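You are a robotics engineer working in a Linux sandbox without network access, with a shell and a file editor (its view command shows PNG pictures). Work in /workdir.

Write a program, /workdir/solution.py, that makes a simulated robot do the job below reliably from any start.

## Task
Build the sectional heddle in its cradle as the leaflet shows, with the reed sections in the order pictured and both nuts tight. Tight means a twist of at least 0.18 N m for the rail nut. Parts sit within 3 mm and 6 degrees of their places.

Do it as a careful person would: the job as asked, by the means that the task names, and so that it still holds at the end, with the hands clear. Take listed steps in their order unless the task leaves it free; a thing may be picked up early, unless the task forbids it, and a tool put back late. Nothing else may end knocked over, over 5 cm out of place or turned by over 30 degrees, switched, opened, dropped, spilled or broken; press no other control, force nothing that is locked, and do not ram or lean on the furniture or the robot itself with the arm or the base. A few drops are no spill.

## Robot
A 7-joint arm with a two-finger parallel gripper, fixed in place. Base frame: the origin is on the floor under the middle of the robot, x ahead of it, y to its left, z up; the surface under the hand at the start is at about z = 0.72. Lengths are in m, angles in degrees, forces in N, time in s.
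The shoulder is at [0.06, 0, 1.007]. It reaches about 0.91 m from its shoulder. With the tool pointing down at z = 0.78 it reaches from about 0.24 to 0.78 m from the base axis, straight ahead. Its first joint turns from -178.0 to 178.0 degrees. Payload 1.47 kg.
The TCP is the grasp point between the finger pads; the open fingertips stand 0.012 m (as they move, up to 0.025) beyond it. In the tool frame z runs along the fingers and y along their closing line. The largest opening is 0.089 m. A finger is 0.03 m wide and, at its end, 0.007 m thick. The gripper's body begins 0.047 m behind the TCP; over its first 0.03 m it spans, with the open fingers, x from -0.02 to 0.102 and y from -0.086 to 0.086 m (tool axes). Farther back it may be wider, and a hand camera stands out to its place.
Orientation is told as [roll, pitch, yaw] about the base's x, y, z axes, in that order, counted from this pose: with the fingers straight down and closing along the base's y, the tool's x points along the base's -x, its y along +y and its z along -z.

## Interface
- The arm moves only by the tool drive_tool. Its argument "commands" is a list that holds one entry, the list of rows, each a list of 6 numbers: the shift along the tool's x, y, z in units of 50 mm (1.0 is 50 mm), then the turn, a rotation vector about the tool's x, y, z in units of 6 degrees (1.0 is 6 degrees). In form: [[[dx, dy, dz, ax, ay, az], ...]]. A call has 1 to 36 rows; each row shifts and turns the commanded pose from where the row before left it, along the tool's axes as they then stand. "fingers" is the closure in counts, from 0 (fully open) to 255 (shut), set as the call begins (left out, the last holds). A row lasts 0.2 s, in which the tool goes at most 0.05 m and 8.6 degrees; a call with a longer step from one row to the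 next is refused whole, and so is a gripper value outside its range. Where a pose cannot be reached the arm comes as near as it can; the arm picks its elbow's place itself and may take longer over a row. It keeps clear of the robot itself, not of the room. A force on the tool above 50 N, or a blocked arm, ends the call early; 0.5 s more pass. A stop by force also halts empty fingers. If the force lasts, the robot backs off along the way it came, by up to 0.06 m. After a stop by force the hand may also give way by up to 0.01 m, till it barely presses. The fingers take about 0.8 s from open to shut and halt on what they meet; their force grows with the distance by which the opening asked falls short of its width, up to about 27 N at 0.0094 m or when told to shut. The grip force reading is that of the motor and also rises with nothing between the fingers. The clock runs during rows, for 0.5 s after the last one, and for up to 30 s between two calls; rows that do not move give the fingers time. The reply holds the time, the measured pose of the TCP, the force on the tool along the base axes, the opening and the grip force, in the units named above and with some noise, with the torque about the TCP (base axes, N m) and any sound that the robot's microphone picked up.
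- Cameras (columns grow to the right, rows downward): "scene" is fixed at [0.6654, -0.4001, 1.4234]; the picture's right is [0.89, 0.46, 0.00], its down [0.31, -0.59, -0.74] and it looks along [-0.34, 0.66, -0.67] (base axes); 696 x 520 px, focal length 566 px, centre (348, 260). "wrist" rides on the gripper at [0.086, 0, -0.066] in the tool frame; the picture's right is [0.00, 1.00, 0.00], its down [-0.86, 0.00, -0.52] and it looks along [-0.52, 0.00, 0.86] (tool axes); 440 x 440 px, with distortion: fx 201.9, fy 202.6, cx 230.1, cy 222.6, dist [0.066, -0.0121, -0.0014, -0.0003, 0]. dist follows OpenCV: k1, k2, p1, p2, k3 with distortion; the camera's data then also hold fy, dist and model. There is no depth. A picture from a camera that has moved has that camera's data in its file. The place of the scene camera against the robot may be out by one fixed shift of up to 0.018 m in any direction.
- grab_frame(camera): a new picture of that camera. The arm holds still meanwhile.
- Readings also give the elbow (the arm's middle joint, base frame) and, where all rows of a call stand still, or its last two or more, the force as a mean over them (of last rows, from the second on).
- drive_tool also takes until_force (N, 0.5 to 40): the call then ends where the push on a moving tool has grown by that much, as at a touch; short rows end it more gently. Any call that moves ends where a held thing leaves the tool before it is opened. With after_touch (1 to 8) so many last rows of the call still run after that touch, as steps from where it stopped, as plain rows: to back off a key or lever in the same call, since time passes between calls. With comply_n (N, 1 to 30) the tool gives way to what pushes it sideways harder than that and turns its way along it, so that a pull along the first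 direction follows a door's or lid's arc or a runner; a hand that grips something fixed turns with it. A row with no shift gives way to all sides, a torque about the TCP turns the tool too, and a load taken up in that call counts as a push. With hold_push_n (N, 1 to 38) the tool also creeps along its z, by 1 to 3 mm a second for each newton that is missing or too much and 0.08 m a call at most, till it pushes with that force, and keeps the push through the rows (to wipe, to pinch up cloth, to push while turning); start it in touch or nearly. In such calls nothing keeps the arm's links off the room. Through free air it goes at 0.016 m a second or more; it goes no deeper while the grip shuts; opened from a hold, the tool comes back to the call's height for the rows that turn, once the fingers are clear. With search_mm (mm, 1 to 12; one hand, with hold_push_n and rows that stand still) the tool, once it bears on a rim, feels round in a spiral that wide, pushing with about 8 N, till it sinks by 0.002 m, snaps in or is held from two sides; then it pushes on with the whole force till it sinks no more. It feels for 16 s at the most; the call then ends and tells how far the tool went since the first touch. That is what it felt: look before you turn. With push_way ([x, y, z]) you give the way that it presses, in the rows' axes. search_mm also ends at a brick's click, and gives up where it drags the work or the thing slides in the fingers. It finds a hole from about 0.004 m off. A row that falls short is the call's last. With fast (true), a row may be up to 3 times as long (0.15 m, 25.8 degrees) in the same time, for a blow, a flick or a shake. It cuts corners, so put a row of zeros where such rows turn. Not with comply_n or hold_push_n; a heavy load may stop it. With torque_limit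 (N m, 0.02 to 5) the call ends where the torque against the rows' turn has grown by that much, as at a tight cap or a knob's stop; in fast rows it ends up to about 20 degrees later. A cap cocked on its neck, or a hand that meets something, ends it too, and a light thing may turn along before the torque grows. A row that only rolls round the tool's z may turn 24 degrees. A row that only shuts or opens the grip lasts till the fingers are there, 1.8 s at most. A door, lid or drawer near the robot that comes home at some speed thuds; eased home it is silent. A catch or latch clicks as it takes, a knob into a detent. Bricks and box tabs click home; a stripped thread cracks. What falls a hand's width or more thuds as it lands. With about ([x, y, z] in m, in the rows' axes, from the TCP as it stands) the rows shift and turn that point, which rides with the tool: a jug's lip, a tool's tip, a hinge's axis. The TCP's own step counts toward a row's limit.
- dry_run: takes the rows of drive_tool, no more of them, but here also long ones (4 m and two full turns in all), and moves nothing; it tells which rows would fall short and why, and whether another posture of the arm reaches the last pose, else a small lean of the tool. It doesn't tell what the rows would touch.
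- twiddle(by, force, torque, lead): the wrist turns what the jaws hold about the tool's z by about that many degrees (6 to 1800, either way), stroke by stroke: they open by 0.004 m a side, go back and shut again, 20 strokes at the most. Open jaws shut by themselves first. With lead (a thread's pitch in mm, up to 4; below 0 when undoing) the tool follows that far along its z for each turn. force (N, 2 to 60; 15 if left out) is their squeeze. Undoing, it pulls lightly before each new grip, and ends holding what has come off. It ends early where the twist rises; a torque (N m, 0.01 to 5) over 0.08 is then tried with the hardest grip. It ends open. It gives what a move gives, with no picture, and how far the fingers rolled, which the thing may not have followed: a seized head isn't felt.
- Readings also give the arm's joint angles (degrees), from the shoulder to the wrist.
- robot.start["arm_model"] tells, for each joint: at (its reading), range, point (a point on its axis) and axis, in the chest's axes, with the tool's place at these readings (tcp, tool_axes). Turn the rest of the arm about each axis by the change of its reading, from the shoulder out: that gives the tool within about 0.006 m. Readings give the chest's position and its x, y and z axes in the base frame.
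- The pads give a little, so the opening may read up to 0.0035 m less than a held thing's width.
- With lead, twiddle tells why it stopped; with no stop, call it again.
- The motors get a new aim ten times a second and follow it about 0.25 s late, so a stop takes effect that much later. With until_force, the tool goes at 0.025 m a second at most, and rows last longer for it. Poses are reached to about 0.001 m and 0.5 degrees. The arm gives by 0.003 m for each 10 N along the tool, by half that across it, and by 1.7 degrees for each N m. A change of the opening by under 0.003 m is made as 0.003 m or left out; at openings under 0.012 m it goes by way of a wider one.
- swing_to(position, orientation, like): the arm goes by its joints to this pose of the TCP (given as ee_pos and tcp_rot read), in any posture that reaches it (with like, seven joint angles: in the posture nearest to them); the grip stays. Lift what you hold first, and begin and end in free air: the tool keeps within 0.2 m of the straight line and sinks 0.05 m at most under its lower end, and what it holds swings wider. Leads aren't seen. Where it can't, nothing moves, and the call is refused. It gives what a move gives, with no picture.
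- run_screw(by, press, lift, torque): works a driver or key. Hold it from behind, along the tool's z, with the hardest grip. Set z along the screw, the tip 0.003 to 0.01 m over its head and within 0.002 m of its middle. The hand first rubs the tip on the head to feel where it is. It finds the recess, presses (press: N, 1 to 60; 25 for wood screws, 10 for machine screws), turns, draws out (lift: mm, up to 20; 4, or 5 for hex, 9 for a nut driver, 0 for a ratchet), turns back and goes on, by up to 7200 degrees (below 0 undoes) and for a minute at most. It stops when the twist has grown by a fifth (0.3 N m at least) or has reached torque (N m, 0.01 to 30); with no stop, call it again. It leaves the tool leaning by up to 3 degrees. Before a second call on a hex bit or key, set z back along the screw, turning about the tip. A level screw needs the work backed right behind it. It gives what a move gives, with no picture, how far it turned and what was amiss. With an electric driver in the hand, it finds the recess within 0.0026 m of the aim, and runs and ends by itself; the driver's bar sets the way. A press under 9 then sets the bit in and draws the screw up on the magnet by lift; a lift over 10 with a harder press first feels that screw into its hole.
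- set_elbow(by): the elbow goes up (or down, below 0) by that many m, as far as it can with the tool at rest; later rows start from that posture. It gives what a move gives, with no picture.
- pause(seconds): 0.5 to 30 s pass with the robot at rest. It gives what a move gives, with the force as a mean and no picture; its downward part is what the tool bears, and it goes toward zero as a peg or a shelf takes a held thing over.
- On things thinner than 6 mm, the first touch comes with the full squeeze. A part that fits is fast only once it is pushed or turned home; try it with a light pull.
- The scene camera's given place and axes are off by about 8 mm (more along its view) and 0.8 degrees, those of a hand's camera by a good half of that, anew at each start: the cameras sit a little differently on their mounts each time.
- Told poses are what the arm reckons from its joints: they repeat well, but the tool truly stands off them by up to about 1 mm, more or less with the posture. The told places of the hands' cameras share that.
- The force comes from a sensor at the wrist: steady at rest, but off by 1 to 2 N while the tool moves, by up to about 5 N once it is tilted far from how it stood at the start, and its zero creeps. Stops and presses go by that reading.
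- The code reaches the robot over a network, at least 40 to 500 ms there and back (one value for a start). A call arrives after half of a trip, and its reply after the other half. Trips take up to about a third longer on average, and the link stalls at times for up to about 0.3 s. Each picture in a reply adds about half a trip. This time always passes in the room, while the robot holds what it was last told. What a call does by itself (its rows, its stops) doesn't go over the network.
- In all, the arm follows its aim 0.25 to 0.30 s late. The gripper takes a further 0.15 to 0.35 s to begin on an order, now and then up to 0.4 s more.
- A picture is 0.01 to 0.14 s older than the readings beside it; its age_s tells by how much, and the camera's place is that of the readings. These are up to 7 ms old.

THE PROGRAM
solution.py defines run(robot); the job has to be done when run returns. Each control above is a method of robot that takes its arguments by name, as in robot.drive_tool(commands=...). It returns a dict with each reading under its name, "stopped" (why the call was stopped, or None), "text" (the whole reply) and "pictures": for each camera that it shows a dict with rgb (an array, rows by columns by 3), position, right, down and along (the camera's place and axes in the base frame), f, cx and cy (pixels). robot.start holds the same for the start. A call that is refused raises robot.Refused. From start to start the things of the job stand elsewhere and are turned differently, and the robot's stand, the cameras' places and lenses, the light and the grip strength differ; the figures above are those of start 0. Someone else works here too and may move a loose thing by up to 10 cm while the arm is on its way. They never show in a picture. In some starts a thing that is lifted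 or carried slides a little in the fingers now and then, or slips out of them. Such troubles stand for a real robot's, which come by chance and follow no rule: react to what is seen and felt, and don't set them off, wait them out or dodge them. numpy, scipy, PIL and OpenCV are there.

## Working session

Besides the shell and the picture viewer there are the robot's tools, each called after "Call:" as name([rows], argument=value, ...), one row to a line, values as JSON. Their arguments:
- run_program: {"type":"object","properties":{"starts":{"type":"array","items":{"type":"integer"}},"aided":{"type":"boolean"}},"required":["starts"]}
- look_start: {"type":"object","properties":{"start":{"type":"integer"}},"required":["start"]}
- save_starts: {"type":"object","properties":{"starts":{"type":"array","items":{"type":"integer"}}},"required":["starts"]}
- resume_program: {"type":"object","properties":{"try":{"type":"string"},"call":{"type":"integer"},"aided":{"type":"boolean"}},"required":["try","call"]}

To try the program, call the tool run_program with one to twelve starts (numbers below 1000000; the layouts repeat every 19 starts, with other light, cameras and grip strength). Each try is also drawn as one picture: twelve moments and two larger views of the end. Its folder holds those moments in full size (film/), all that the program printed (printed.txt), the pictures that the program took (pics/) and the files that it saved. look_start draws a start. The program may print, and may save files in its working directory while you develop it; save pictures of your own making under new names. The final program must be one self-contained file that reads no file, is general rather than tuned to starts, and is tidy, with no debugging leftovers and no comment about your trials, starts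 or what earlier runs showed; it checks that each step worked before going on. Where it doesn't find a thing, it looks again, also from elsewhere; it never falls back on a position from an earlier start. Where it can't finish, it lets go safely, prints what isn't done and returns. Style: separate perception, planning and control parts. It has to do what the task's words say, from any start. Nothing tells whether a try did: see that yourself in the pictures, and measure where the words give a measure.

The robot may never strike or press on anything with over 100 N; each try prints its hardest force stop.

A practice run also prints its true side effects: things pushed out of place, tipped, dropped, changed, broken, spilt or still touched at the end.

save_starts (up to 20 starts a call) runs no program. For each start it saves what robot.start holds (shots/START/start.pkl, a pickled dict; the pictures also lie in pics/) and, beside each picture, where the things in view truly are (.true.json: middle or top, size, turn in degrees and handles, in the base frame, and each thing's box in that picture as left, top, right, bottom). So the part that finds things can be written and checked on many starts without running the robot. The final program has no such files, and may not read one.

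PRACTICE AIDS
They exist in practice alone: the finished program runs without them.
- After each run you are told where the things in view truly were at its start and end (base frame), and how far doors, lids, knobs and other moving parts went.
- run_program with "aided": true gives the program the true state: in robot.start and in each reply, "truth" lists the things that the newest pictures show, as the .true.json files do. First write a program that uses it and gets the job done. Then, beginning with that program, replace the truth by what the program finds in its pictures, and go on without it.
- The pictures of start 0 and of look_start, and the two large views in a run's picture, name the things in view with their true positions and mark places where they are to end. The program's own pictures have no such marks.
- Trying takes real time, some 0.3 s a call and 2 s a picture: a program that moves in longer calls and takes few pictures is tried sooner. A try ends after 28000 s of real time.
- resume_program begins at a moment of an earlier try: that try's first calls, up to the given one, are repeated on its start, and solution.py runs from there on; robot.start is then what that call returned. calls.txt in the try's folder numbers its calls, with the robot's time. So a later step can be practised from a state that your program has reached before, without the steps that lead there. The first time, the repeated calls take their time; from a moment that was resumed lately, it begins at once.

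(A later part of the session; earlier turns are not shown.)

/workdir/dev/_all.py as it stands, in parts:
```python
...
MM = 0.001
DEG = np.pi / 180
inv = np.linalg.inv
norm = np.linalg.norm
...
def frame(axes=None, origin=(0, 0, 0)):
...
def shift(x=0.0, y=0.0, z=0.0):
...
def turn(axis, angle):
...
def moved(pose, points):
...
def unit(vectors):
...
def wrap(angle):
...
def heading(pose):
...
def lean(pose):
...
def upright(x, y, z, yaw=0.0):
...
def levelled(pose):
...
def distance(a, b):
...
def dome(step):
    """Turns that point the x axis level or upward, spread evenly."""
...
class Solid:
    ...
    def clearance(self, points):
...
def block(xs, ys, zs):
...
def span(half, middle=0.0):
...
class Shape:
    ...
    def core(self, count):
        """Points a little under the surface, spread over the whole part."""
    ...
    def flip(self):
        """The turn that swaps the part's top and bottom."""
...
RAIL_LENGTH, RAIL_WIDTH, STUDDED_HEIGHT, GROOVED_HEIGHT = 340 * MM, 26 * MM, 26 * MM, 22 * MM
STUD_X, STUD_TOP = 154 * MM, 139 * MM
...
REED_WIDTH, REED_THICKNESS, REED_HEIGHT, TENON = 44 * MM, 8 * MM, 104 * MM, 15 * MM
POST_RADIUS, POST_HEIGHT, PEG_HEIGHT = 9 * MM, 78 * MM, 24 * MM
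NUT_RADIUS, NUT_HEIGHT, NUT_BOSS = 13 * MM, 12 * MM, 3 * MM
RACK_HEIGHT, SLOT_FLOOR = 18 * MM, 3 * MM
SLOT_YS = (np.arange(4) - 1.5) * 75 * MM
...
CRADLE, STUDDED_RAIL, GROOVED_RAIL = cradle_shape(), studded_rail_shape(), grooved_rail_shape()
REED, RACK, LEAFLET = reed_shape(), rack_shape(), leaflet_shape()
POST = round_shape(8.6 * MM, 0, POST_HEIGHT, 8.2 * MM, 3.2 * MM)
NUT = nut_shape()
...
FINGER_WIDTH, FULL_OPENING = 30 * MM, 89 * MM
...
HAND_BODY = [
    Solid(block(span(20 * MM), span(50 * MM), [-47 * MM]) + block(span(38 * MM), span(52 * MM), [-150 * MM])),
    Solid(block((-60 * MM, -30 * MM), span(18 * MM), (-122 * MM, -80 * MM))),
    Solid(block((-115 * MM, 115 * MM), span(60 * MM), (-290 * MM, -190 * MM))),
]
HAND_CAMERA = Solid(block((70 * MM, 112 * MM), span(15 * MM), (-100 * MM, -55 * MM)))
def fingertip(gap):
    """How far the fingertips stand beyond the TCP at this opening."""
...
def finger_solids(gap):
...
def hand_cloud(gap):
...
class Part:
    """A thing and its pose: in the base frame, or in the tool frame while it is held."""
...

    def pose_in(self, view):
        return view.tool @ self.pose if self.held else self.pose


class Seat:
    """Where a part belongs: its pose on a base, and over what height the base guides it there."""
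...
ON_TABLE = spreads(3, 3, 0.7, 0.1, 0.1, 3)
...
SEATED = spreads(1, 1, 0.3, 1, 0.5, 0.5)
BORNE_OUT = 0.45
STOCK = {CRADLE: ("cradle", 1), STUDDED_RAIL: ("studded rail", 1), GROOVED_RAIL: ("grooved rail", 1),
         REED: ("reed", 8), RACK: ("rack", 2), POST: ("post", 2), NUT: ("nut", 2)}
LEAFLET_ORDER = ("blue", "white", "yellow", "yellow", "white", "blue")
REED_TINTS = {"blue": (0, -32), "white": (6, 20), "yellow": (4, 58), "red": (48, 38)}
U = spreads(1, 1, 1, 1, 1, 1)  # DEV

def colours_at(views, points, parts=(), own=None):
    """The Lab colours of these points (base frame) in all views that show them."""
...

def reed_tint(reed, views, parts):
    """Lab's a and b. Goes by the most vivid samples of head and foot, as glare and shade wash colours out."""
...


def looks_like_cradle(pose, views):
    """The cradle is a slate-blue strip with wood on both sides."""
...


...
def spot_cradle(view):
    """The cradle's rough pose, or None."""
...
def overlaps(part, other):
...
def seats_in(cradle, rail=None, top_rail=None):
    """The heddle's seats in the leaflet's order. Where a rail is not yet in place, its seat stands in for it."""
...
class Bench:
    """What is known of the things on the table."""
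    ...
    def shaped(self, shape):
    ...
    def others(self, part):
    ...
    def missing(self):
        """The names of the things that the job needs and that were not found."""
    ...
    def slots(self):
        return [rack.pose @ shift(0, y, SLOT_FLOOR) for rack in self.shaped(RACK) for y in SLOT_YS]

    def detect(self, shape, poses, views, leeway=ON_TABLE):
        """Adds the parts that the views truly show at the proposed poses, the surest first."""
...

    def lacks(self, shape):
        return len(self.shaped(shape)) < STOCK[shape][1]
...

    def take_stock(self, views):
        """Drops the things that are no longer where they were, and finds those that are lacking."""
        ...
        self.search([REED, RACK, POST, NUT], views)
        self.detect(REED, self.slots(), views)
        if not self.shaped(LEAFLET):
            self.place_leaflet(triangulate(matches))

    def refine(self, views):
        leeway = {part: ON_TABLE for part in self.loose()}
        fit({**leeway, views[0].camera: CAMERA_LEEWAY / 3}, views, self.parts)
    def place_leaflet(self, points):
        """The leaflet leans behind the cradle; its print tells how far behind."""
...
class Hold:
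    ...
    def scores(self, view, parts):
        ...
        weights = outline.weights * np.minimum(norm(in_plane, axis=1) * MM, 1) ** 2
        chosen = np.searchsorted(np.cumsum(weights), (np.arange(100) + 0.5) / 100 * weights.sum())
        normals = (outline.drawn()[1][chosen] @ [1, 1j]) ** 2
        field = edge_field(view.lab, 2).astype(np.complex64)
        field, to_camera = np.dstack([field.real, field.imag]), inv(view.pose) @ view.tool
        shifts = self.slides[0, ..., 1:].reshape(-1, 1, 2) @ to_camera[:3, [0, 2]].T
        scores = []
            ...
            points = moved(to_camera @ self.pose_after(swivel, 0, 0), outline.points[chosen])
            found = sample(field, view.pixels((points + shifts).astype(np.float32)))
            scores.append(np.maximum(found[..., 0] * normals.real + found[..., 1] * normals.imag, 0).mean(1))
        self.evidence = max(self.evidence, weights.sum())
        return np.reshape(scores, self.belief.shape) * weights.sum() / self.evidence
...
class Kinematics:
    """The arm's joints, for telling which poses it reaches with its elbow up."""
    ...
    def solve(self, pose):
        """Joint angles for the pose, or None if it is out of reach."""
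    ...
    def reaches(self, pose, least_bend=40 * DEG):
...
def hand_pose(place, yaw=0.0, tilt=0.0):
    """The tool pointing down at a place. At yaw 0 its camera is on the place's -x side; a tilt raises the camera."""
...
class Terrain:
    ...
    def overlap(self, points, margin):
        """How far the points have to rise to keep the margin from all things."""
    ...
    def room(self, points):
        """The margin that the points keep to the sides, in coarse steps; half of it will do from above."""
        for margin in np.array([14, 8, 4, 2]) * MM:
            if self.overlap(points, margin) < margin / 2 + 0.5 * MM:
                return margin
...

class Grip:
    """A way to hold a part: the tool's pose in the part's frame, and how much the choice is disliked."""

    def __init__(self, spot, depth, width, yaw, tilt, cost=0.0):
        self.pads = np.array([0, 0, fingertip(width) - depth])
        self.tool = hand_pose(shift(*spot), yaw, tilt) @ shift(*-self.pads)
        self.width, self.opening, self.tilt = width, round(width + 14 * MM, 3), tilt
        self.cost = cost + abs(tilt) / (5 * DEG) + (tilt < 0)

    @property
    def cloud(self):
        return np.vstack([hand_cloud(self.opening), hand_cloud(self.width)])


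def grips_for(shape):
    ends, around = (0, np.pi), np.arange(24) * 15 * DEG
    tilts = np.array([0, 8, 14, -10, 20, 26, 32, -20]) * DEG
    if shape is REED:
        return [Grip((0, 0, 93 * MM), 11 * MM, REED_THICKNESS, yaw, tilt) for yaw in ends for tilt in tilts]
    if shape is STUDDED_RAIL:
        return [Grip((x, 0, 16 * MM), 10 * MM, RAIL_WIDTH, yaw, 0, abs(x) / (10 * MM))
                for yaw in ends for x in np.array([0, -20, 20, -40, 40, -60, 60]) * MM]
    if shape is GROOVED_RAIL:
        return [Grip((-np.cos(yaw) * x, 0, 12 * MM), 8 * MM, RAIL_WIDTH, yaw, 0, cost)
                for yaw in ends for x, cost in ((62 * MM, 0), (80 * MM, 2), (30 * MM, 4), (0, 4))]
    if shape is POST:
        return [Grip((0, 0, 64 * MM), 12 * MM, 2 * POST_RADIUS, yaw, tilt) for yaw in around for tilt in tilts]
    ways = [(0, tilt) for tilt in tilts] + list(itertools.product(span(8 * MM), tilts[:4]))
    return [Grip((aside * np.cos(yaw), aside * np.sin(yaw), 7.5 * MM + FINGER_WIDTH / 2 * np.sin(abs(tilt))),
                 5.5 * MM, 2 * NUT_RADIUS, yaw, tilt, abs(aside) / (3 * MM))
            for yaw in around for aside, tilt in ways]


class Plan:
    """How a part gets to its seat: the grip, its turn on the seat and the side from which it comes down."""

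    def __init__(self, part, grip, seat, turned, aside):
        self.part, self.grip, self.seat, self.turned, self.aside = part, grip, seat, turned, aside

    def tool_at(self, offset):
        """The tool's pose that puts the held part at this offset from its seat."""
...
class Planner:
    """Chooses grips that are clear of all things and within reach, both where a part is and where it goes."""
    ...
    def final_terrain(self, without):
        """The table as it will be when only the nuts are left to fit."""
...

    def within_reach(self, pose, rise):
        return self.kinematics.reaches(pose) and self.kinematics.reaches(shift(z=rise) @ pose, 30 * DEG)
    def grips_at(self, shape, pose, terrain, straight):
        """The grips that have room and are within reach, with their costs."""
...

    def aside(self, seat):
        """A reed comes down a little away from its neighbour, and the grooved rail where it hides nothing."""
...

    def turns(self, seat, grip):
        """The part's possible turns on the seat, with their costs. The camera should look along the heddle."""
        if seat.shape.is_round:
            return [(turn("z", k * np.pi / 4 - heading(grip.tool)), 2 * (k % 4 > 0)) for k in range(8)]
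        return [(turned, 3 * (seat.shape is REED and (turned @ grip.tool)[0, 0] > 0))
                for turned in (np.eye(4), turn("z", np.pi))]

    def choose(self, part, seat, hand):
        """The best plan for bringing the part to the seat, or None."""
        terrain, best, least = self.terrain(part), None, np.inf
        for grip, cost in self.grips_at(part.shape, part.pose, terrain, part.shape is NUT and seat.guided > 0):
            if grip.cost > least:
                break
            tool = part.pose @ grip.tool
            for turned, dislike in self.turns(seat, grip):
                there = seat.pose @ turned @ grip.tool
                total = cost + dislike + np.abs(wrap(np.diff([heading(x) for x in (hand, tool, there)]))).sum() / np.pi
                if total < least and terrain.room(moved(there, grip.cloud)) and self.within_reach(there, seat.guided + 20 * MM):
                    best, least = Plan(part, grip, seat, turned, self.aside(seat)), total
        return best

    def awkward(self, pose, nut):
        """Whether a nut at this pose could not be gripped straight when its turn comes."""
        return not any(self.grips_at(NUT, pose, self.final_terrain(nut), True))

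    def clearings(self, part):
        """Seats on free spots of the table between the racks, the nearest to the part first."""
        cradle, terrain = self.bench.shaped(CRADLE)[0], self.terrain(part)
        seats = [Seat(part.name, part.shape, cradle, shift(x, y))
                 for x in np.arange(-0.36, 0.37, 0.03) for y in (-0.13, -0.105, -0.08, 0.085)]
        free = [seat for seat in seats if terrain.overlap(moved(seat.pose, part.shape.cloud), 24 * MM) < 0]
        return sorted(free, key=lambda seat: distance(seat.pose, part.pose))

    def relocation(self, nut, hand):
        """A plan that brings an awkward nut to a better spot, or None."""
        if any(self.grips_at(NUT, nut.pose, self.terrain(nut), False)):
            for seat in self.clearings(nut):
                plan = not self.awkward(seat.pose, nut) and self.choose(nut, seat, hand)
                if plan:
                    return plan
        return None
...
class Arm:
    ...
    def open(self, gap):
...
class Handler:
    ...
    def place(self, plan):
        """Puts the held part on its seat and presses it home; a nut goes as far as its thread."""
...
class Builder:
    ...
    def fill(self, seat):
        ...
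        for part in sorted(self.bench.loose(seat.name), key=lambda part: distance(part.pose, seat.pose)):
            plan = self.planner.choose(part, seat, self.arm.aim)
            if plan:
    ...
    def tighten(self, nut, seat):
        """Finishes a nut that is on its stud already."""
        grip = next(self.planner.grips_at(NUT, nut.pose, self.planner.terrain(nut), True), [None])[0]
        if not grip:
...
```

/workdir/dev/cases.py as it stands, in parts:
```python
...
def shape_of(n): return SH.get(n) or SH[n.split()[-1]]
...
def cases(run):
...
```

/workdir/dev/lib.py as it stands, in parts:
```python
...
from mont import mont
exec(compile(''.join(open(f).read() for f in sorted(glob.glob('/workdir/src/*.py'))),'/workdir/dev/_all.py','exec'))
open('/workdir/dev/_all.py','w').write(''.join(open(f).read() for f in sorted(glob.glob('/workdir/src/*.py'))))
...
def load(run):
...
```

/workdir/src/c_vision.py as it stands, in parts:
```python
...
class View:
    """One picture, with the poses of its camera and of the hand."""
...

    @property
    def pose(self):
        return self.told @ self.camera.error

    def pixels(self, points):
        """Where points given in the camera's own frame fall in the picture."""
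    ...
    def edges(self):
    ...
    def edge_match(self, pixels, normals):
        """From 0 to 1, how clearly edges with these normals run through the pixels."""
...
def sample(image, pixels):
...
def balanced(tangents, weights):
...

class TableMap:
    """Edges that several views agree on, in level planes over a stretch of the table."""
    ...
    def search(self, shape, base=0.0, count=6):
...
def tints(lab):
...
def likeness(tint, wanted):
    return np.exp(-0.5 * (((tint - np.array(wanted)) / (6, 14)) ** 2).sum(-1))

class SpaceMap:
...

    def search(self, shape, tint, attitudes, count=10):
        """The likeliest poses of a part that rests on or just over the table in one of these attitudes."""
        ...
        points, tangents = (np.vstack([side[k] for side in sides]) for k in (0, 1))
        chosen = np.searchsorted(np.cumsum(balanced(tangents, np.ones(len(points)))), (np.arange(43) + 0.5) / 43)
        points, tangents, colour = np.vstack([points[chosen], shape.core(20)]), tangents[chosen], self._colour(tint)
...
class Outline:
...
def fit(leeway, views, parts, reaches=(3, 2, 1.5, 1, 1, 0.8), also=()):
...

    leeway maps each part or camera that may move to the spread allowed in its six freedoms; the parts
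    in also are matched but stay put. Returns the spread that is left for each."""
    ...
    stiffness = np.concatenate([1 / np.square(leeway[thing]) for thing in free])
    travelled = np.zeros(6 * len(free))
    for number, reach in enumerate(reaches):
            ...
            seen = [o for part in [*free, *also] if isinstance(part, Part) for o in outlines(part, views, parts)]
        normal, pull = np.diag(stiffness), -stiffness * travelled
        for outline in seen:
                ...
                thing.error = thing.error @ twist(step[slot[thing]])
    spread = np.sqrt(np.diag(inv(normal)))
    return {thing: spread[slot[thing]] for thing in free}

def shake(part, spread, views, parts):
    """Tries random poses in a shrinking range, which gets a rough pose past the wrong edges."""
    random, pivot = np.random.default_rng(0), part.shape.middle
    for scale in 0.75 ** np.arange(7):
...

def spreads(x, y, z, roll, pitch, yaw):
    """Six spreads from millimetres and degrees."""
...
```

```bash
cd /workdir; cat > dev/ed.py <<'E'
def sub(f,a,b,n=1):
    f='/workdir/src/'+{'a':'a_head','b':'b_models','c':'c_vision','d':'d_scene','e':'e_plan','f':'f_control','g':'g_job'}[f]+'.py'
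    s=open(f).read(); assert s.count(a)>=1,(f,a); open(f,'w').write(s.replace(a,b) if n==0 else s.replace(a,b,n))
def between(f,a,b,new):
    f='/workdir/src/'+{'a':'a_head','b':'b_models','c':'c_vision','d':'d_scene','e':'e_plan','f':'f_control','g':'g_job'}[f]+'.py'
    s=open(f).read(); i=s.index(a); j=s.index(b,i) if b else len(s); open(f,'w').write(s[:i]+new+s[j:])
E
cd dev; cat > t_tint.py <<'E'
from lib import *
for run in sys.argv[1:]:
    arm,L,V=load(run);idx=[i for i in sorted(V) if V[i].camera.on_hand][:12];views=[V[i] for i in idx]
    b=Bench(spot_cradle(View(L[0][2]['pictures']['scene'],arm.room_camera,.088,arm.pose)));b.take_stock(views)
    print(run,end=' ')
    for p in sorted(b.parts,key=lambda p:p.name):
        if p.name in('leaflet','rack','cradle'): continue
        c=tints(colours_at(views,moved(p.pose,p.shape.core(80)),b.others(p)))
        print(p.name[:2],'%d,%d'%tuple(np.median(c,0)),'%.2f'%p.share,end=' | ')
    print(flush=True)
E
(python3 t_tint.py 007_start1 007_start12 007_start18 011_start2 012_start4 > /tmp/o1 2>&1 & python3 t_tint.py 012_start5 012_start6 012_start7 013_start8 013_start3 > /tmp/o2 2>&1; wait); cat /tmp/o1 /tmp/o2 | grep -v '^leaflet' | sed 's/leaflet.*//'
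```

```text
007_start1 bl 7,-42 0.70 | bl 7,-50 0.61 | gr 12,46 0.93 | nu 12,64 0.88 | nu 13,69 0.83 | po 27,49 0.94 | po 23,45 0.91 | re 64,48 0.56 | re 72,49 0.50 | st 11,39 0.93 | wh 1,10 0.75 | wh 5,16 0.65 | ye 9,74 0.55 | ye 8,69 0.63 | 
007_start12 bl 6,-52 0.66 | bl 5,-44 0.54 | gr 9,45 0.91 | nu 9,66 0.86 | nu 8,69 0.85 | po 21,43 0.90 | po 24,48 0.90 | re 59,46 0.63 | re 70,48 0.49 | st 8,37 0.92 | wh -1,9 0.68 | wh 4,16 0.60 | ye 0,62 0.67 | ye 6,72 0.49 | 
007_start18 bl 6,-29 0.60 | bl 5,-40 0.52 | gr 18,51 0.84 | nu 16,67 0.87 | nu 25,74 0.83 | po 31,50 0.83 | po 34,56 0.78 | re 60,51 0.64 | re 74,56 0.55 | st 18,45 0.89 | wh 4,18 0.66 | wh 14,29 0.65 | ye 1,53 0.63 | ye 15,74 0.54 | 
011_start2 bl 1,-28 0.56 | bl 0,-25 0.55 | gr 10,50 0.86 | nu 15,73 0.86 | nu 11,72 0.66 | po 29,55 0.80 | po 30,57 0.76 | re 54,53 0.60 | re 73,58 0.53 | st 15,49 0.87 | wh 2,21 0.61 | wh 7,30 0.67 | ye 10,76 0.56 | ye 0,52 0.53 | 
012_start4 bl 2,-34 0.66 | bl 7,-40 0.60 | gr 17,50 0.92 | nu 18,70 0.81 | nu 15,68 0.80 | po 31,50 0.89 | po 31,51 0.77 | re 58,48 0.67 | re 76,54 0.56 | st 17,41 0.90 | wh 4,15 0.64 | wh 18,27 0.61 | ye 13,74 0.60 | ye 0,42 0.46 | 
012_start5 bl 6,-44 0.73 | bl 6,-34 0.60 | gr 15,49 0.95 | nu 16,68 0.97 | nu 18,70 0.91 | po 34,53 0.94 | po 34,55 0.88 | re 68,54 0.78 | re 74,52 0.68 | st 16,42 0.93 | wh 4,17 0.74 | wh 9,23 0.71 | ye 7,64 0.74 | ye 13,73 0.65 | 
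012_start6 bl 3,-41 0.68 | bl 4,-42 0.61 | gr 5,43 0.95 | nu 7,64 0.92 | nu 10,71 0.90 | po 26,48 0.95 | po 27,52 0.94 | re 53,45 0.57 | re 70,49 0.53 | st 7,38 0.95 | wh 0,10 0.65 | wh 0,15 0.62 | ye 4,71 0.63 | ye 0,61 0.73 | 
012_start7 bl 1,-31 0.71 | bl 6,-36 0.71 | gr 18,51 0.95 | nu 21,72 0.93 | nu 21,72 0.91 | po 34,53 0.91 | po 37,57 0.80 | re 60,51 0.72 | re 78,56 0.65 | st 19,44 0.93 | wh 14,28 0.66 | wh 6,18 0.65 | ye 1,46 0.68 | ye 13,73 0.60 | 
013_start8 bl 5,-36 0.61 | bl 3,-35 0.58 | gr 11,46 0.87 | nu 13,69 0.82 | nu 14,72 0.81 | po 25,49 0.87 | po 26,50 0.76 | re 54,48 0.65 | re 71,51 0.58 | st 14,43 0.90 | wh 1,14 0.66 | wh 8,23 0.69 | ye 5,71 0.61 | ye 0,48 0.68 | 
013_start3 bl 6,-37 0.64 | bl 7,-39 0.60 | gr 11,45 0.94 | nu 9,64 0.86 | nu 12,67 0.69 | po 27,47 0.95 | po 29,49 0.82 | re 51,44 0.64 | re 74,51 0.57 | st 12,40 0.91 | wh 3,11 0.70 | wh 9,20 0.71 | ye 10,72 0.62 | ye 1,53 0.67 | 
```

```bash
cd /workdir/dev; python3 - <<'E'
from ed import *
sub('c','/ (6, 14)) ** 2)','/ (6, 11)) ** 2)')
sub('c','attitudes, count=10):','attitudes, count=12):')
# leeway in level or tool axes
between('c','    leeway maps each part','    travelled = np.zeros','''    leeway maps each part or camera that may move to the spread allowed in its six freedoms: in level axes
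    for a part, or in the tool's while it is held. The parts in also are matched but stay put."""
    free = list(leeway)
    slot = {thing: slice(6 * k, 6 * k + 6) for k, thing in enumerate(free)}
    stiffness = np.zeros((6 * len(free), 6 * len(free)))
    for thing in free:
        axes = np.eye(4) if isinstance(thing, Camera) else thing.pose if thing.held else inv(levelled(thing.pose)) @ thing.pose
        root = np.kron(np.eye(2), axes[:3, :3]) / leeway[thing][:, None]
        stiffness[slot[thing], slot[thing]] = root.T @ root
''')
sub('c','normal, pull = np.diag(stiffness), -stiffness * travelled','normal, pull = stiffness.copy(), -stiffness @ travelled')
between('c','    spread = np.sqrt(np.diag(inv(normal)))','\n\ndef shake','')
between('c','def shake(','def spreads(','''def shake(part, views, parts):
    """Tries random poses in a shrinking range, which gets a rough pose past the wrong edges."""
    random, pivot, tries = np.random.default_rng(0), part.shape.middle, 600
    levers = np.array([norm(np.delete(part.shape.cloud - pivot, k, 1), axis=1).max() for k in range(3)])
    spread = np.r_[np.full(3, 2.5 * MM), 4 * MM / levers * (1, 1, 1e-6 if part.shape.is_round else 1)]
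    for scale in 0.75 ** np.arange(7):
        steps = random.normal(size=(tries, 6)) * spread * scale * (np.arange(tries) > 0)[:, None]
        spins, scores = Rotation.from_rotvec(steps[:, 3:]).as_matrix(), np.zeros(tries)
        shifts = steps[:, :3] + pivot - spins @ pivot
        seen = outlines(part, views, parts)
        if not seen:
            return
        weights = balanced(np.vstack([o.tangents for o in seen]), np.concatenate([o.weights for o in seen]))
        shares = np.bincount(draw_by(weights, 400), minlength=len(weights))
        for outline, share in zip(seen, np.split(shares, np.cumsum([len(o.points) for o in seen]))):
            if share.any():
                points = outline.points[share > 0] @ spins.transpose(0, 2, 1) + shifts[:, None]
                pixels = outline.view.pixels(moved(outline.in_camera(), points).astype(np.float32))
                scores += outline.view.edge_match(pixels, outline.drawn()[1][share > 0]) @ share[share > 0]
        part.pose = part.pose @ frame(spins[scores.argmax()], shifts[scores.argmax()])
    fit({part: spread / 2}, views, parts, reaches=(1.5, 1, 1))


''')
sub('c','''class TableMap:''','''def draw_by(weights, count):
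    """Evenly spread indices, each as often as its weight asks."""
    return np.searchsorted(np.cumsum(weights), (np.arange(count) + 0.5) / count * weights.sum())


class TableMap:''')
sub('c','np.searchsorted(np.cumsum(balanced(tangents, np.ones(len(points)))), (np.arange(43) + 0.5) / 43)','draw_by(balanced(tangents, np.ones(len(points))), 43)')
sub('d','np.searchsorted(np.cumsum(weights), (np.arange(100) + 0.5) / 100 * weights.sum())','draw_by(weights, 100)')
between('d','        normals = (outline.drawn()[1][chosen]','        shifts = self.slides','''        normals, to_camera = outline.drawn()[1][chosen], inv(view.pose) @ view.tool
''')
between('d','            found = sample(field, view.pixels','        self.evidence = max','''            scores.append(view.edge_match(view.pixels((points + shifts).astype(np.float32)), normals).mean(1))
''')
sub('d','BORNE_OUT = 0.45','BORNE_OUT = 0.42')
between('d','REED_TINTS =','U = spreads','''REED_NAMES = ("blue reed", "white reed", "yellow reed", "red reed")
TINTS = {**dict(zip(REED_NAMES, [(6, -48), (3, 13), (9, 70), (62, 50)])),
         "post": (29, 48), "nut": (14, 70), "studded rail": (14, 43), "grooved rail": (13, 48)}
''')
between('d','def reed_tint(','def looks_like_cradle','''def tint_of(part, views, parts):
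    """None if too little is in sight. Glare washes a reed out, so its most vivid spots count."""
    spots = part.shape.core(80)
    if part.shape is REED:
        xs, ys = np.linspace(-16, 16, 7) * MM, span(REED_THICKNESS / 2)
        spots = (block(xs, ys, np.array([19.5, 90, 95]) * MM) + block(xs, [0], [REED_HEIGHT])
                 + block(span(REED_WIDTH / 2), [0], np.array([89, 92, 95]) * MM))
    found = tints(colours_at(views, moved(part.pose, spots), [part] * (part.shape is REED) + parts, part))
    if len(found) < 6:
        return None
    vividness = norm(found - TINTS["white reed"], axis=1)
    return np.median(found[vividness >= np.quantile(vividness, 0.6 * (part.shape is REED))], axis=0)


def attitudes_of(shape):
    """The ways in which a part may lie, up to a flip. A rail is only ever carried along the cradle."""
    if shape in (STUDDED_RAIL, GROOVED_RAIL):
        return [frame(axes) for axes in Rotation.from_euler("ZYX", block(
            np.arange(-30, 31, 1.5), np.arange(-7.5, 8, 1.5), np.arange(-105, 106, 7.5)), degrees=True).as_matrix()]
    spins = [turn("y", np.pi / 2) @ turn("z", k * 18 * DEG) for k in range(1 if shape.is_round else 10)]
    return [way @ spin for way in dome(15 * DEG if shape is NUT else 6 * DEG) for spin in spins]


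def rested(part, table):
    """The pose of a part that was found in free attitude: level where it nearly stands, and else turned
    about its own axis, as far as that changes nothing, so that it lies on its +x or -y side."""
    pose, shape = part.pose, part.shape
    if shape is POST and pose[2, 2] < 0:
        pose = pose @ shape.flip
    for rest in [np.eye(4)] + [shape.flip] * (shape is NUT):
        foot = pose @ rest
        if lean(foot) < 2 * MM / np.ptp(shape.cloud, axis=0).max() * 2 and abs(foot[2, 3] - table) < 1.5 * MM:
            return upright(*foot[:2, 3], table, heading(foot)) @ rest
    if shape.is_round:
        return pose @ turn("z", np.arctan2(-pose[2, 1], -pose[2, 0]))
    return pose @ turn("z", np.pi * (shape is REED and pose[2, 0] > pose[2, 1]))


''')
between('d','    def detect(','    def lacks(','''    def tint_for(self, name):
        """The tint that such a part has in this light, judged by the rails, posts and nuts found so far."""
        casts = [part.tint - TINTS[part.name] for part in self.parts if part.name in TINTS and part.shape is not REED]
        return TINTS[name] + np.median(casts or [np.zeros(2)], axis=0)

    def admit(self, trials, views):
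        """Adds those of the trial parts that the views truly show, the surest first."""
        for share, part in sorted(((support(part, views, self.parts), part) for part in trials), key=lambda x: -x[0]):
            if share < BORNE_OUT or not self.lacks(part.shape):
                break
            part.tint = tint_of(part, views, self.parts)
            if part.tint is None or any(overlaps(part, other) for other in self.parts):
                continue
            if part.name not in (*REED_NAMES, "post", "nut") or likeness(part.tint, self.tint_for(part.name)) > 0.1:
                part.share = share  # DEV
                self.parts.append(part)
        self.name_reeds()

    def detect(self, shape, poses, views):
        """Looks for upright parts at the proposed poses."""
        trials = [Part(STOCK[shape][0], shape, pose) for pose in poses]
        trials = [part for part in trials if not any(overlaps(part, other) for other in self.parts)]
        for part in trials:
            fit({part: ON_TABLE}, views, self.parts, reaches=(2.5, 1.5, 1))
        self.admit(trials, views)

    def name_reeds(self):
        """The kit has two reeds of each colour, which settles the doubtful ones."""
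        reeds, names = self.shaped(REED), 2 * REED_NAMES
        misfits = [norm(reed.tint - TINTS[name]) ** 2 for reed in reeds for name in names]
        for i, k in zip(*linear_sum_assignment(np.reshape(misfits, (len(reeds), len(names))))):
            reeds[i].name = names[k]

''')
sub('d','''    def take_stock(self''','''    def search_fallen(self, views):
        """Looks for the parts that are still lacking, in any attitude."""
        shapes = {seat.name: seat.shape for seat in seats_in(None) if seat.name in self.missing()}
        space = shapes and SpaceMap(views, self.origin, self.parts)
        for name, shape in shapes.items():
            poses = space.search(shape, self.tint_for(name), attitudes_of(shape))
            trials = [Part(name, shape, pose) for pose in poses]
            trials += [Part(name, shape, pose @ shape.flip) for pose in poses if shape in (REED, NUT, GROOVED_RAIL)]
            for part in trials:
                shake(part, views, self.parts)
                part.pose = rested(part, self.origin[2, 3])
            self.admit(trials, views)

    def take_stock(self''')
sub('d','''        self.detect(REED, self.slots(), views)
        if not self.shaped(LEAFLET):
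            self.place_leaflet(triangulate(matches))
''','''        self.detect(REED, self.slots(), views)
        if not self.shaped(LEAFLET):
            self.place_leaflet(triangulate(matches))
        if self.shaped(CRADLE):
            self.search_fallen(views)
''')
E
sed -i 's/c=tints(colours_at(views,moved(p.pose,p.shape.core(80)),b.others(p)))/c=[p.tint]/' t_tint.py
(python3 t_tint.py 007_start1 007_start12 007_start18 011_start2 012_start4 > /tmp/o1 2>&1 & python3 t_tint.py 012_start5 012_start6 012_start7 013_start8 013_start3 > /tmp/o2 2>&1; wait); cat /tmp/o1 /tmp/o2 | grep -v '^leaflet' | sed 's/leaflet.*//'
```

```text
007_start1 bl 7,-49 0.70 | bl 8,-58 0.60 | gr 12,46 0.93 | nu 12,64 0.88 | nu 13,69 0.83 | po 27,49 0.94 | po 23,45 0.91 | re 71,49 0.56 | re 80,54 0.50 | st 11,39 0.93 | wh 0,5 0.75 | wh 6,17 0.65 | ye 9,77 0.55 | ye 8,75 0.63 | 
007_start12 bl 5,-59 0.64 | bl 6,-53 0.55 | gr 9,45 0.91 | nu 9,65 0.86 | nu 8,69 0.84 | po 21,43 0.90 | po 24,48 0.90 | re 69,44 0.62 | re 77,54 0.49 | st 8,37 0.92 | wh -1,6 0.68 | wh 6,18 0.60 | ye 3,62 0.67 | ye 5,75 0.49 | 
007_start18 bl 5,-44 0.60 | bl 2,-46 0.51 | gr 18,51 0.84 | nu 16,67 0.87 | nu 25,74 0.83 | po 31,50 0.83 | po 34,56 0.79 | re 70,57 0.64 | re 86,63 0.55 | st 18,45 0.89 | wh 5,21 0.66 | wh 22,32 0.65 | ye 10,58 0.63 | ye 16,76 0.54 | 
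011_start2 bl 0,-33 0.56 | bl -4,-36 0.55 | gr 10,50 0.86 | nu 15,73 0.87 | nu 11,72 0.65 | po 29,55 0.80 | po 30,57 0.77 | re 72,56 0.59 | re 81,62 0.53 | st 15,49 0.87 | wh 3,26 0.60 | wh 10,31 0.67 | ye 10,78 0.56 | ye 11,67 0.55 | 
012_start4 bl 5,-45 0.67 | bl 7,-50 0.61 | gr 17,50 0.92 | nu 18,70 0.81 | nu 15,68 0.79 | po 31,50 0.88 | po 31,51 0.77 | re 67,54 0.67 | re 83,58 0.56 | st 17,42 0.90 | wh 5,19 0.64 | wh 23,31 0.61 | ye 15,75 0.59 | ye 6,51 0.46 | 
012_start5 bl 5,-49 0.72 | bl 7,-44 0.60 | gr 15,49 0.95 | nu 15,68 0.97 | nu 18,70 0.91 | po 34,53 0.94 | po 34,55 0.88 | re 73,56 0.78 | re 79,58 0.68 | st 16,42 0.93 | wh 5,20 0.74 | wh 13,26 0.70 | ye 13,69 0.74 | ye 12,78 0.65 | 
012_start6 bl 4,-48 0.67 | bl 4,-49 0.61 | gr 5,43 0.95 | nu 7,64 0.92 | nu 10,71 0.90 | po 26,48 0.95 | po 27,52 0.94 | re 60,47 0.57 | re 74,53 0.53 | st 7,39 0.95 | wh 0,3 0.65 | wh 0,4 0.62 | ye 2,72 0.64 | ye 4,63 0.45 | 
012_start7 bl 5,-44 0.71 | bl 5,-41 0.71 | gr 18,51 0.94 | nu 21,72 0.93 | nu 21,72 0.92 | po 34,53 0.91 | po 37,57 0.80 | re 65,59 0.72 | re 83,60 0.65 | st 19,44 0.93 | wh 25,34 0.66 | wh 7,22 0.65 | ye 13,65 0.69 | ye 17,74 0.60 | 
013_start8 bl 5,-40 0.62 | bl 5,-46 0.59 | gr 11,46 0.87 | nu 13,69 0.82 | nu 14,72 0.81 | po 25,49 0.87 | po 26,50 0.76 | re 67,51 0.66 | re 78,54 0.58 | st 14,43 0.90 | wh 1,18 0.66 | wh 11,26 0.69 | ye 4,73 0.61 | ye 6,62 0.68 | 
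013_start3 bl 6,-45 0.64 | bl 6,-42 0.60 | gr 11,45 0.94 | nu 9,64 0.86 | nu 11,64 0.70 | po 27,47 0.95 | po 29,49 0.82 | re 65,49 0.64 | re 80,54 0.56 | st 12,40 0.91 | wh 3,5 0.70 | wh 15,23 0.71 | ye 9,75 0.62 | ye 8,59 0.66 | 
```

```bash
cd /workdir/dev; python3 - <<'E'
from ed import *
sub('d','(9, 70), (62, 50)]','(9, 70), (74, 55)]')
sub('d','lean(foot) < 2 * MM / np.ptp(shape.cloud, axis=0).max() * 2','lean(foot) < 4 * MM / np.ptp(shape.cloud, axis=0).max()')
sub('d','''        return [rack.pose @ shift(0, y, SLOT_FLOOR) for rack in self.shaped(RACK) for y in SLOT_YS]
''','''        return [Seat("reed", REED, rack, shift(0, y, SLOT_FLOOR), TENON) for rack in self.shaped(RACK) for y in SLOT_YS]
''')
sub('d','self.detect(REED, self.slots(), views)','self.detect(REED, [slot.pose for slot in self.slots()], views)')
sub('b','''    def pose_in(self, view):''','''    @property
    def standing(self):
        return lean(self.pose) < 4 * DEG

    def pose_in(self, view):''')
sub('e','''        for margin in np.array([14, 8, 4, 2]) * MM:
            if''','''        for margin in np.array([14, 8, 4, 2]) * MM * (points[:, 2].min() > self.table + 0.3 * MM):
            if margin and''')
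between('e','class Grip:','class Plan:','''class Grip:
    """A way to hold a part: the tool's pose in the part's frame, and how much the choice is disliked.

    The hand comes down the place's z axis, tilted; the place lies between the pads, this deep from their tips."""

    def __init__(self, place, width, depth, tilt, cost=0.0, aside=0.0, slack=14 * MM):
        self.pads = np.array([aside, 0, fingertip(width) - depth])
        self.tool = hand_pose(place, 0, tilt) @ shift(*-self.pads)
        self.width, self.opening, self.tilt, self.cost = width, round(min(width + slack, FULL_OPENING), 3), tilt, cost

    @functools.cached_property
    def cloud(self):
        return np.vstack([hand_cloud(self.opening), hand_cloud(self.width)])

    def clears(self, shape):
        """Whether only the pads touch the part."""
        points = moved(inv(self.tool), shape.cloud)
        return all(solid.clearance(points).min() > 2 * MM for solid in [*HAND_BODY, HAND_CAMERA, *finger_solids(self.opening)])


def top_grip(x, z, width, depth, yaw, tilt=0.0, cost=0.0):
    return Grip(shift(z=z) @ turn("z", yaw) @ shift(x), width, depth, tilt, cost + abs(tilt) / (5 * DEG) + (tilt < 0))


@functools.lru_cache(maxsize=None)
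def grips_for(shape):
    """Grips from the part's top, the cheapest first."""
    ends, around = (0, np.pi), np.arange(24) * 15 * DEG
    tilts = np.array([0, 8, 14, -10, 20, 26, 32, -20]) * DEG
    if shape is REED:
        grips = [top_grip(0, 93 * MM, REED_THICKNESS, 11 * MM, yaw, tilt) for yaw in ends for tilt in tilts]
    elif shape is STUDDED_RAIL:
        grips = [top_grip(x * MM, 16 * MM, RAIL_WIDTH, 10 * MM, yaw, 0, abs(x) / 10)
                 for yaw in ends for x in (0, -20, 20, -40, 40, -60, 60)]
    elif shape is GROOVED_RAIL:
        grips = [top_grip(-x * MM, 12 * MM, RAIL_WIDTH, 8 * MM, yaw, 0, cost)
                 for yaw in ends for x, cost in ((62, 0), (80, 2), (30, 4), (0, 4))]
    elif shape is POST:
        grips = [top_grip(0, 64 * MM, 2 * POST_RADIUS, 12 * MM, yaw, tilt) for yaw in around for tilt in tilts]
    else:
        ways = [(0, tilt) for tilt in tilts] + list(itertools.product((-8, 8), tilts[:4]))
        grips = [top_grip(x * MM, 7.5 * MM + FINGER_WIDTH / 2 * np.sin(abs(tilt)), 2 * NUT_RADIUS, 5.5 * MM, yaw, tilt, abs(x) / 3)
                 for yaw in around for x, tilt in ways]
    return sorted(grips, key=lambda grip: grip.cost)


ON_SIDE = turn("y", -np.pi / 2)
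ON_FACE = turn("z", -np.pi / 2) @ ON_SIDE
END_TO_END = ON_SIDE @ turn("z", np.pi / 2)


def low_grips(place, width, reach, cost=0.0):
    """Grips on a lying part, for which the fingertips' lowest corner goes this far under the place."""
    grips, half = [], FINGER_WIDTH / 2
    for yaw, tilt, slack in block((0, np.pi), np.array([-32, -20, -10, 0, 12, 24, 36, 45, 52, 58]) * DEG, (14 * MM, 6 * MM)):
        aside = reach * np.sin(tilt) - half * np.clip(tilt / (35 * DEG), -1, 1)
        depth = (reach - half * abs(np.sin(tilt)) - aside * np.sin(tilt)) / np.cos(tilt)
        grips.append(Grip(place @ turn("z", yaw), width, depth, tilt, cost + 2 * (slack < 10 * MM), aside, slack))
    return grips


@functools.lru_cache(maxsize=None)
def fallen_grips_for(shape):
    """Grips on a part that has fallen over, the cheapest first. The table's columns: where along the part,
    how it lies, the width, the reach (all in millimetres) and the cost."""
    if shape is STUDDED_RAIL:
        grips = [grip for side in (np.eye(4), turn("z", np.pi)) for x, z in block(span(STUD_X), (70 * MM, 90 * MM), [0])[:4][:0]
                 for grip in ()]
    table = {REED: [(93, ON_FACE, 44, 2.5, 0), (54, ON_FACE, 42, 2.5, 2), (19, ON_FACE, 44, 2.5, 3),
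                    (93, ON_SIDE, 8, 0, 0), (54, ON_SIDE, 4, 0, 2), (15, ON_SIDE, 8, 0, 3)],
             POST: [(64, ON_SIDE, 18, 7, 0), (39, ON_SIDE, 18, 7, 1), (14, ON_SIDE, 18, 7, 0), (39, END_TO_END, 78, 7, 3)],
             NUT: [(7.5, ON_SIDE, 26, 9, 0), (6, END_TO_END, 12, 6, 3)]
             + [(7.5, turn("z", k * 30 * DEG) @ turn("x", np.pi), 26, 3, 0) for k in range(6)],
             STUDDED_RAIL: [(z, shift(x) @ turn("z", yaw) @ ON_FACE, 6, 9, abs(z - 85) / 15)
                            for x, z, yaw in block(span(STUD_X), (65, 85, 100), (0, np.pi))]}
    grips = [grip for z, lying, width, reach, cost in table.get(shape, [])
             for grip in low_grips(shift(z=z * MM) @ lying, width * MM, reach * MM, cost)]
    return sorted((grip for grip in grips if grip.clears(shape)), key=lambda grip: grip.cost)


def way_in(tool):
    """The direction from which open fingers come: from as nearly above as their pads allow."""
    return unit(np.eye(3)[2] - tool[2, 1] * tool[:3, 1])


''')
between('e','''    if shape is STUDDED_RAIL:
        grips = [grip for side''','    table = {REED','')
between('e','    def within_reach(','    def aside(','''    def strain(self, tool, grip, terrain, rise):
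        """How awkward it is to bring the hand to this pose from a little higher; infinite if it cannot be done."""
        slant, roll = np.arccos(np.clip(-tool[2, 2], -1, 1)), np.arcsin(abs(tool[2, 1]))
        if slant > 62 * DEG or roll > 36 * DEG or abs(moved(terrain.to_table @ tool, [0, 0, -0.3])[0]) > 0.56:
            return np.inf
        points = moved(tool, grip.cloud)
        room = terrain.room(points)
        if room and roll > 3 * DEG:
            room = min(room, *[terrain.room(points + way_in(tool) * back) for back in (10 * MM, 35 * MM)])
        if not (room and self.kinematics.reaches(tool) and self.kinematics.reaches(shift(z=rise) @ tool, 30 * DEG)):
            return np.inf
        return 12 * MM / room + (slant / (30 * DEG)) ** 2

    def usable(self, grips, pose, terrain):
        """Those of the grips that can be taken on a part at this pose, with their costs."""
        for grip in grips:
            strain = self.strain(pose @ grip.tool, grip, terrain, 45 * MM)
            if strain < np.inf:
                yield grip, grip.cost + strain

''')
between('e','    def turns(',None,'''    def turns(self, seat, grip):
        """The part's possible turns on the seat, with their costs. The camera should look along the heddle."""
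        if seat.shape.is_round:
            x, y = grip.tool[:2, 1].round(6) + 0.0
            flips = [np.eye(4)] + [POST.flip] * (seat.shape is POST and grip not in grips_for(POST))
            return [(flip @ turn("z", k * np.pi / 4 + np.arctan2(x, y)), 2 * (k % 4 > 0)) for k in range(8) for flip in flips]
        return [(turned, 3 * (seat.shape is REED and (turned @ grip.tool)[0, 0] > 0))
                for turned in (np.eye(4), turn("z", np.pi))]

    def choose(self, part, grips, seats, hand):
        """The best plan for bringing the part to one of the seats, or None."""
        terrain, best, least = self.terrain(part), None, np.inf
        for grip, cost in self.usable(grips, part.pose, terrain):
            if grip.cost + 2 > least:
                break
            tool = part.pose @ grip.tool
            for seat in seats:
                for turned, dislike in self.turns(seat, grip):
                    there = seat.pose @ turned @ grip.tool
                    total = cost + dislike + np.abs(wrap(np.diff([heading(x) for x in (hand, tool, there)]))).sum() / np.pi
                    total += distance(tool, there) / 0.2 * (len(seats) > 1)
                    if total + 0.8 < least and abs(there[2, 1]) < 0.05:
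                        total += self.strain(there, grip, terrain, seat.guided + 20 * MM)
                        if total < least:
                            best, least = Plan(part, grip, seat, turned, self.aside(seat)), total
        return best

    def fitting(self, part, seat, hand):
        """A plan that brings the part to its place in the heddle, or None."""
        return self.choose(part, STRAIGHT_NUT_GRIPS if part.shape is NUT else grips_for(part.shape), [seat], hand)

    def awkward(self, pose, nut):
        """Whether a nut at this pose could not be gripped straight when its turn comes."""
        return not any(self.usable(STRAIGHT_NUT_GRIPS, pose, self.final_terrain(nut)))

    def clearings(self, part, rests, margin):
        """Seats on free spots of the table for a part that rests in one of these ways, the nearest first."""
        cradle, terrain, seats = self.bench.shaped(CRADLE)[0], self.terrain(part), []
        for rest in rests:
            points = moved(rest, part.shape.cloud)
            rest = shift(*-moved(rest, part.shape.middle)[:2], -points[:, 2].min()) @ rest
            points = moved(rest, part.shape.cloud)
            for x, y in itertools.product(np.arange(-0.39, 0.4, 0.03), np.arange(-0.145, 0.11, 0.015)):
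                inside = np.abs(points[:, 0] + x).max() < 0.44 and points[:, 1].min() + y > -0.16
                if inside and terrain.overlap(moved(cradle.pose, points + (x, y, 0)), margin) < 0:
                    seats.append(Seat(part.name, part.shape, cradle, shift(x, y) @ rest))
        return sorted(seats, key=lambda seat: distance(seat.pose, part.pose))

    def holders(self, part):
        """Free places where the part can stand till it is gripped from its top."""
        terrain = self.terrain(part)
        if part.shape is REED:
            return [slot for slot in self.bench.slots() if terrain.overlap(moved(slot.pose, [[0, 0, 20 * MM]]), 4 * MM) < 0]
        seats = self.clearings(part, [np.eye(4)], 24 * MM)
        if part.shape is NUT:
            terrain = self.final_terrain(part)
        grips = [grip for grip in grips_for(part.shape) if not grip.cost]
        return [seat for seat in seats[::3] if any(self.usable(grips[::3], seat.pose, terrain))]

    def relocation(self, nut, hand):
        """A plan that brings an awkward nut to a better spot, or None."""
        return self.choose(nut, grips_for(NUT), self.holders(nut), hand)

    def righting(self, part, hand):
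        """A plan that stands a fallen part up, or else lays it down where that can be done next; or None."""
        grips, holders, terrain = fallen_grips_for(part.shape), self.holders(part), self.terrain(part)
        usable = [grip for grip, _ in self.usable(grips, part.pose, terrain)]
        plan = self.choose(part, usable, holders, hand)
        if plan or not usable:
            return plan
        good = [grip for grip in grips if grip.cost < 2 and any(
            self.strain(seat.pose @ turned @ grip.tool, grip, terrain, seat.guided + 20 * MM) < 8
            for seat in holders for turned, _ in self.turns(seat, grip) if abs((turned @ grip.tool)[2, 1]) < 0.05)]
        lying = inv(ON_FACE if part.shape is REED else ON_SIDE)
        for seat in self.clearings(part, [turn("z", k * np.pi / 4) @ lying for k in range(8)], 16 * MM):
            if any(cost < 8 for _, cost in self.usable(good, seat.pose, terrain)):
                plan = self.choose(part, usable, [seat], hand)
                if plan:
                    return plan
        return None
''')
sub('e','''ON_SIDE = turn''','''STRAIGHT_NUT_GRIPS = [grip for grip in grips_for(NUT) if not grip.cost]
ON_SIDE = turn''')
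sub('g','self.planner.choose(part, seat, self.arm.aim)','self.planner.fitting(part, seat, self.arm.aim)')
sub('g','self.planner.grips_at(NUT, nut.pose, self.planner.terrain(nut), True)','self.planner.usable(STRAIGHT_NUT_GRIPS, nut.pose, self.planner.terrain(nut))')
E
cat t_plan.py
cat > t_fall.py <<'E'
from cases import *
def fallen_cases(runs):
  for run in runs:
    for k,c in enumerate(cases(run)):
        t=c['truth']
        if not t or t['tilt']==0: continue
        pose,d=pickle.load(open(f'/workdir/dev/P_{run}_{k}.pkl','rb'))
        if d>6: continue
        b=c['bench'];p=Part(c['name'],shape_of(c['name']),pose);p.pose=rested(p,b.origin[2,3]);b.parts.append(p)
        kin=Kinematics(pickle.load(open(f'/workdir/shots/{run.split("start")[1]}/start.pkl','rb')))
        yield run,k,b,p,Planner(kin,b)
def say(pl,plan):
    o=inv(pl.bench.origin);out=''
    for T in plan.part.pose@plan.grip.tool,plan.seat.pose@plan.turned@plan.grip.tool:
        j=pl.kinematics.solve(T);t=pl.terrain(plan.part)
        out+=' (%d,%d) lean %d cam %+d roll %d room %d j5,6=%d,%d;'%(*(o@T)[:2,3]/MM,np.arccos(-T[2,2])/DEG,np.sign(T[2,0]),np.arcsin(T[2,1])/DEG,t.room(moved(T,plan.grip.cloud))/MM,*j[4:6]/DEG)
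    return out+' w%d/%d z%d %s'%(plan.grip.width/MM,plan.grip.opening/MM,moved(plan.grip.tool,plan.grip.pads)[2]/MM,'UP' if lean(plan.seat.pose)<.1 else 'lying')
if __name__=='__main__':
  for run,k,b,p,pl in fallen_cases(sys.argv[1:]):
    for step in range(3):
        t0=time.time();plan=pl.righting(p,hand_pose(b.origin))
        print(run[4:],k,p.name,'%.0fs'%(time.time()-t0),say(pl,plan) if plan else ('none; usable',len(list(pl.usable(fallen_grips_for(p.shape),p.pose,pl.terrain(p))))),flush=True)
        if not plan or lean(plan.seat.pose)<.1: break
        p.pose=plan.seat.pose@plan.turned;p.pose=rested(p,b.origin[2,3])
E
(timeout 550 python3 t_fall.py 013_start0 013_start3 > /tmp/o1 2>&1 & timeout 550 python3 t_fall.py 013_start5 013_start8 > /tmp/o2 2>&1; wait); cat /tmp/o1 /tmp/o2
```

```text
from lib import *
def bench_of(st):
    T=truth(st); g=lambda n:[t for t in T if t['name']==n]
    P=lambda t:upright(*t['centre'][:2],.72,t['yaw']*DEG)
    ps=g('end post');c=facing_robot(upright(*np.mean([p['centre'][:2] for p in ps],0),.72,ps[0]['yaw']*DEG))@shift(y=-.03) if len(ps)==2 else facing_robot(P(g('heddle cradle')[0])); b=Bench(c)
    b.parts=[Part('cradle',CRADLE,c),Part('leaflet',LEAFLET,c@shift(y=.143))]
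    b.parts+=[Part('studded rail',STUDDED_RAIL,P(t)) for t in g('studded rail')]+[Part('grooved rail',GROOVED_RAIL,P(t)) for t in g('grooved rail')]
    b.parts+=[Part('nut',NUT,P(t)) for t in g('rail nut')]
    for s,cols in((-1,'yellow red blue white'),(1,'blue yellow red white')):
        b.parts+=[Part('rack',RACK,c@shift(s*.265,-.0224)),Part('post',POST,c@shift(s*.37,.03))]
        b.parts+=[Part(k+' reed',REED,c@shift(s*.265,-.0224+y,.003)) for k,y in zip(cols.split(),SLOT_YS)]
    return b
if __name__=='__main__':
  for st in map(int,sys.argv[1:] or range(19)):
    b=bench_of(st);k=Kinematics(pickle.load(open(f'/workdir/shots/{st}/start.pkl','rb')));pl=Planner(k,b);hand=hand_pose(b.origin@shift(z=.2))
    out=[];t=time.time()
    def do(plan,tag):
        global hand
        if plan.part.shape is POST: b.parts.append(Part('peg',PEG,plan.part.pose))
        out.append('%s%s/%d/%d'%(tag,'' if not plan.grip.tilt else '*%d'%round(plan.grip.tilt/DEG),round(heading(inv(b.origin)@plan.part.pose@plan.grip.tool)/DEG/15)*15%360,round(heading(plan.turned@plan.grip.tool)/DEG)%360))
        plan.part.pose=plan.seat.pose@plan.turned;hand=plan.part.pose@plan.grip.tool
    for i in range(12):
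        seat=b.seats()[i]
        for nut in b.loose('nut'):
            plan=pl.awkward(nut.pose,nut) and pl.relocation(nut,hand)
            if plan: do(plan,'MOVE%s->%s'%((moved(inv(b.origin),nut.pose[:3,3])[:2]*1000).round(),plan.seat.on_base[:2,3]*1000))
        for part in sorted(b.loose(seat.name),key=lambda p:distance(p.pose,seat.pose)):
            plan=pl.choose(part,seat,hand)
            if plan: do(plan,seat.name[0]); break
        else: out.append('FAIL '+seat.name+str(len(b.loose(seat.name))))
    print(st,round(time.time()-t),' '.join(out),flush=True)
start0 0 blue reed 1s ('none; usable', 0)
start0 1 white reed 1s  (-16,76) lean 23 cam -1 roll -5 room 4 j5,6=-21,60; (163,79) lean 20 cam -1 roll 0 room 8 j5,6=20,58; w44/58 z93 lying
start0 1 white reed 1s  (164,79) lean 36 cam +1 roll 0 room 8 j5,6=31,74; (264,-161) lean 53 cam -1 roll 0 room 14 j5,6=98,45; w44/58 z93 UP
start0 3 post 2s  (-322,-27) lean 35 cam -1 roll 0 room 8 j5,6=-17,83; (-155,-85) lean 58 cam +1 roll 0 room 14 j5,6=68,64; w18/32 z14 UP
start3 0 blue reed 0s ('none; usable', 0)
start3 1 white reed 1s ('none; usable', 34)
start3 2 blue reed 1s  (-349,31) lean 8 cam +1 roll 2 room 4 j5,6=5,34; (-108,95) lean 23 cam +1 roll 0 room 4 j5,6=-23,58; w44/58 z93 lying
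start3 2 blue reed 1s  (-105,95) lean 36 cam +1 roll 0 room 4 j5,6=62,39; (-264,-109) lean 53 cam -1 roll 0 room 4 j5,6=29,98; w44/58 z93 UP
start3 3 post 2s  (-161,108) lean 31 cam -1 roll 0 room 4 j5,6=78,14; (-171,80) lean 57 cam +1 roll 0 room 14 j5,6=-37,109; w18/24 z64 UP
start3 5 nut 1s ('none; usable', 0)
start5 0 yellow reed 0s ('none; usable', 0)
start5 1 yellow reed 0s ('none; usable', 0)
start5 2 blue reed 1s  (-173,84) lean 6 cam +1 roll 0 room 4 j5,6=-1,41; (-87,79) lean 11 cam +1 roll 0 room 2 j5,6=-13,56; w42/48 z54 lying
start5 2 blue reed 1s  (-41,79) lean 45 cam +1 roll 0 room 8 j5,6=57,57; (-265,-109) lean 45 cam -1 roll 0 room 14 j5,6=23,108; w44/58 z93 UP
start5 3 post 1s ('none; usable', 0)
start5 5 nut 3s ('none; usable', 44)
start8 0 yellow reed 1s  (135,-75) lean 12 cam -1 roll 0 room 14 j5,6=29,5; (58,-85) lean 0 cam +1 roll 0 room 4 j5,6=0,18; w42/56 z54 lying
start8 0 yellow reed 1s  (13,-85) lean 45 cam +1 roll 0 room 8 j5,6=-68,48; (264,-34) lean 44 cam -1 roll 0 room 8 j5,6=-22,96; w44/58 z93 UP
start8 1 yellow reed 10s ('none; usable', 37)
start8 3 post 0s ('none; usable', 0)
```

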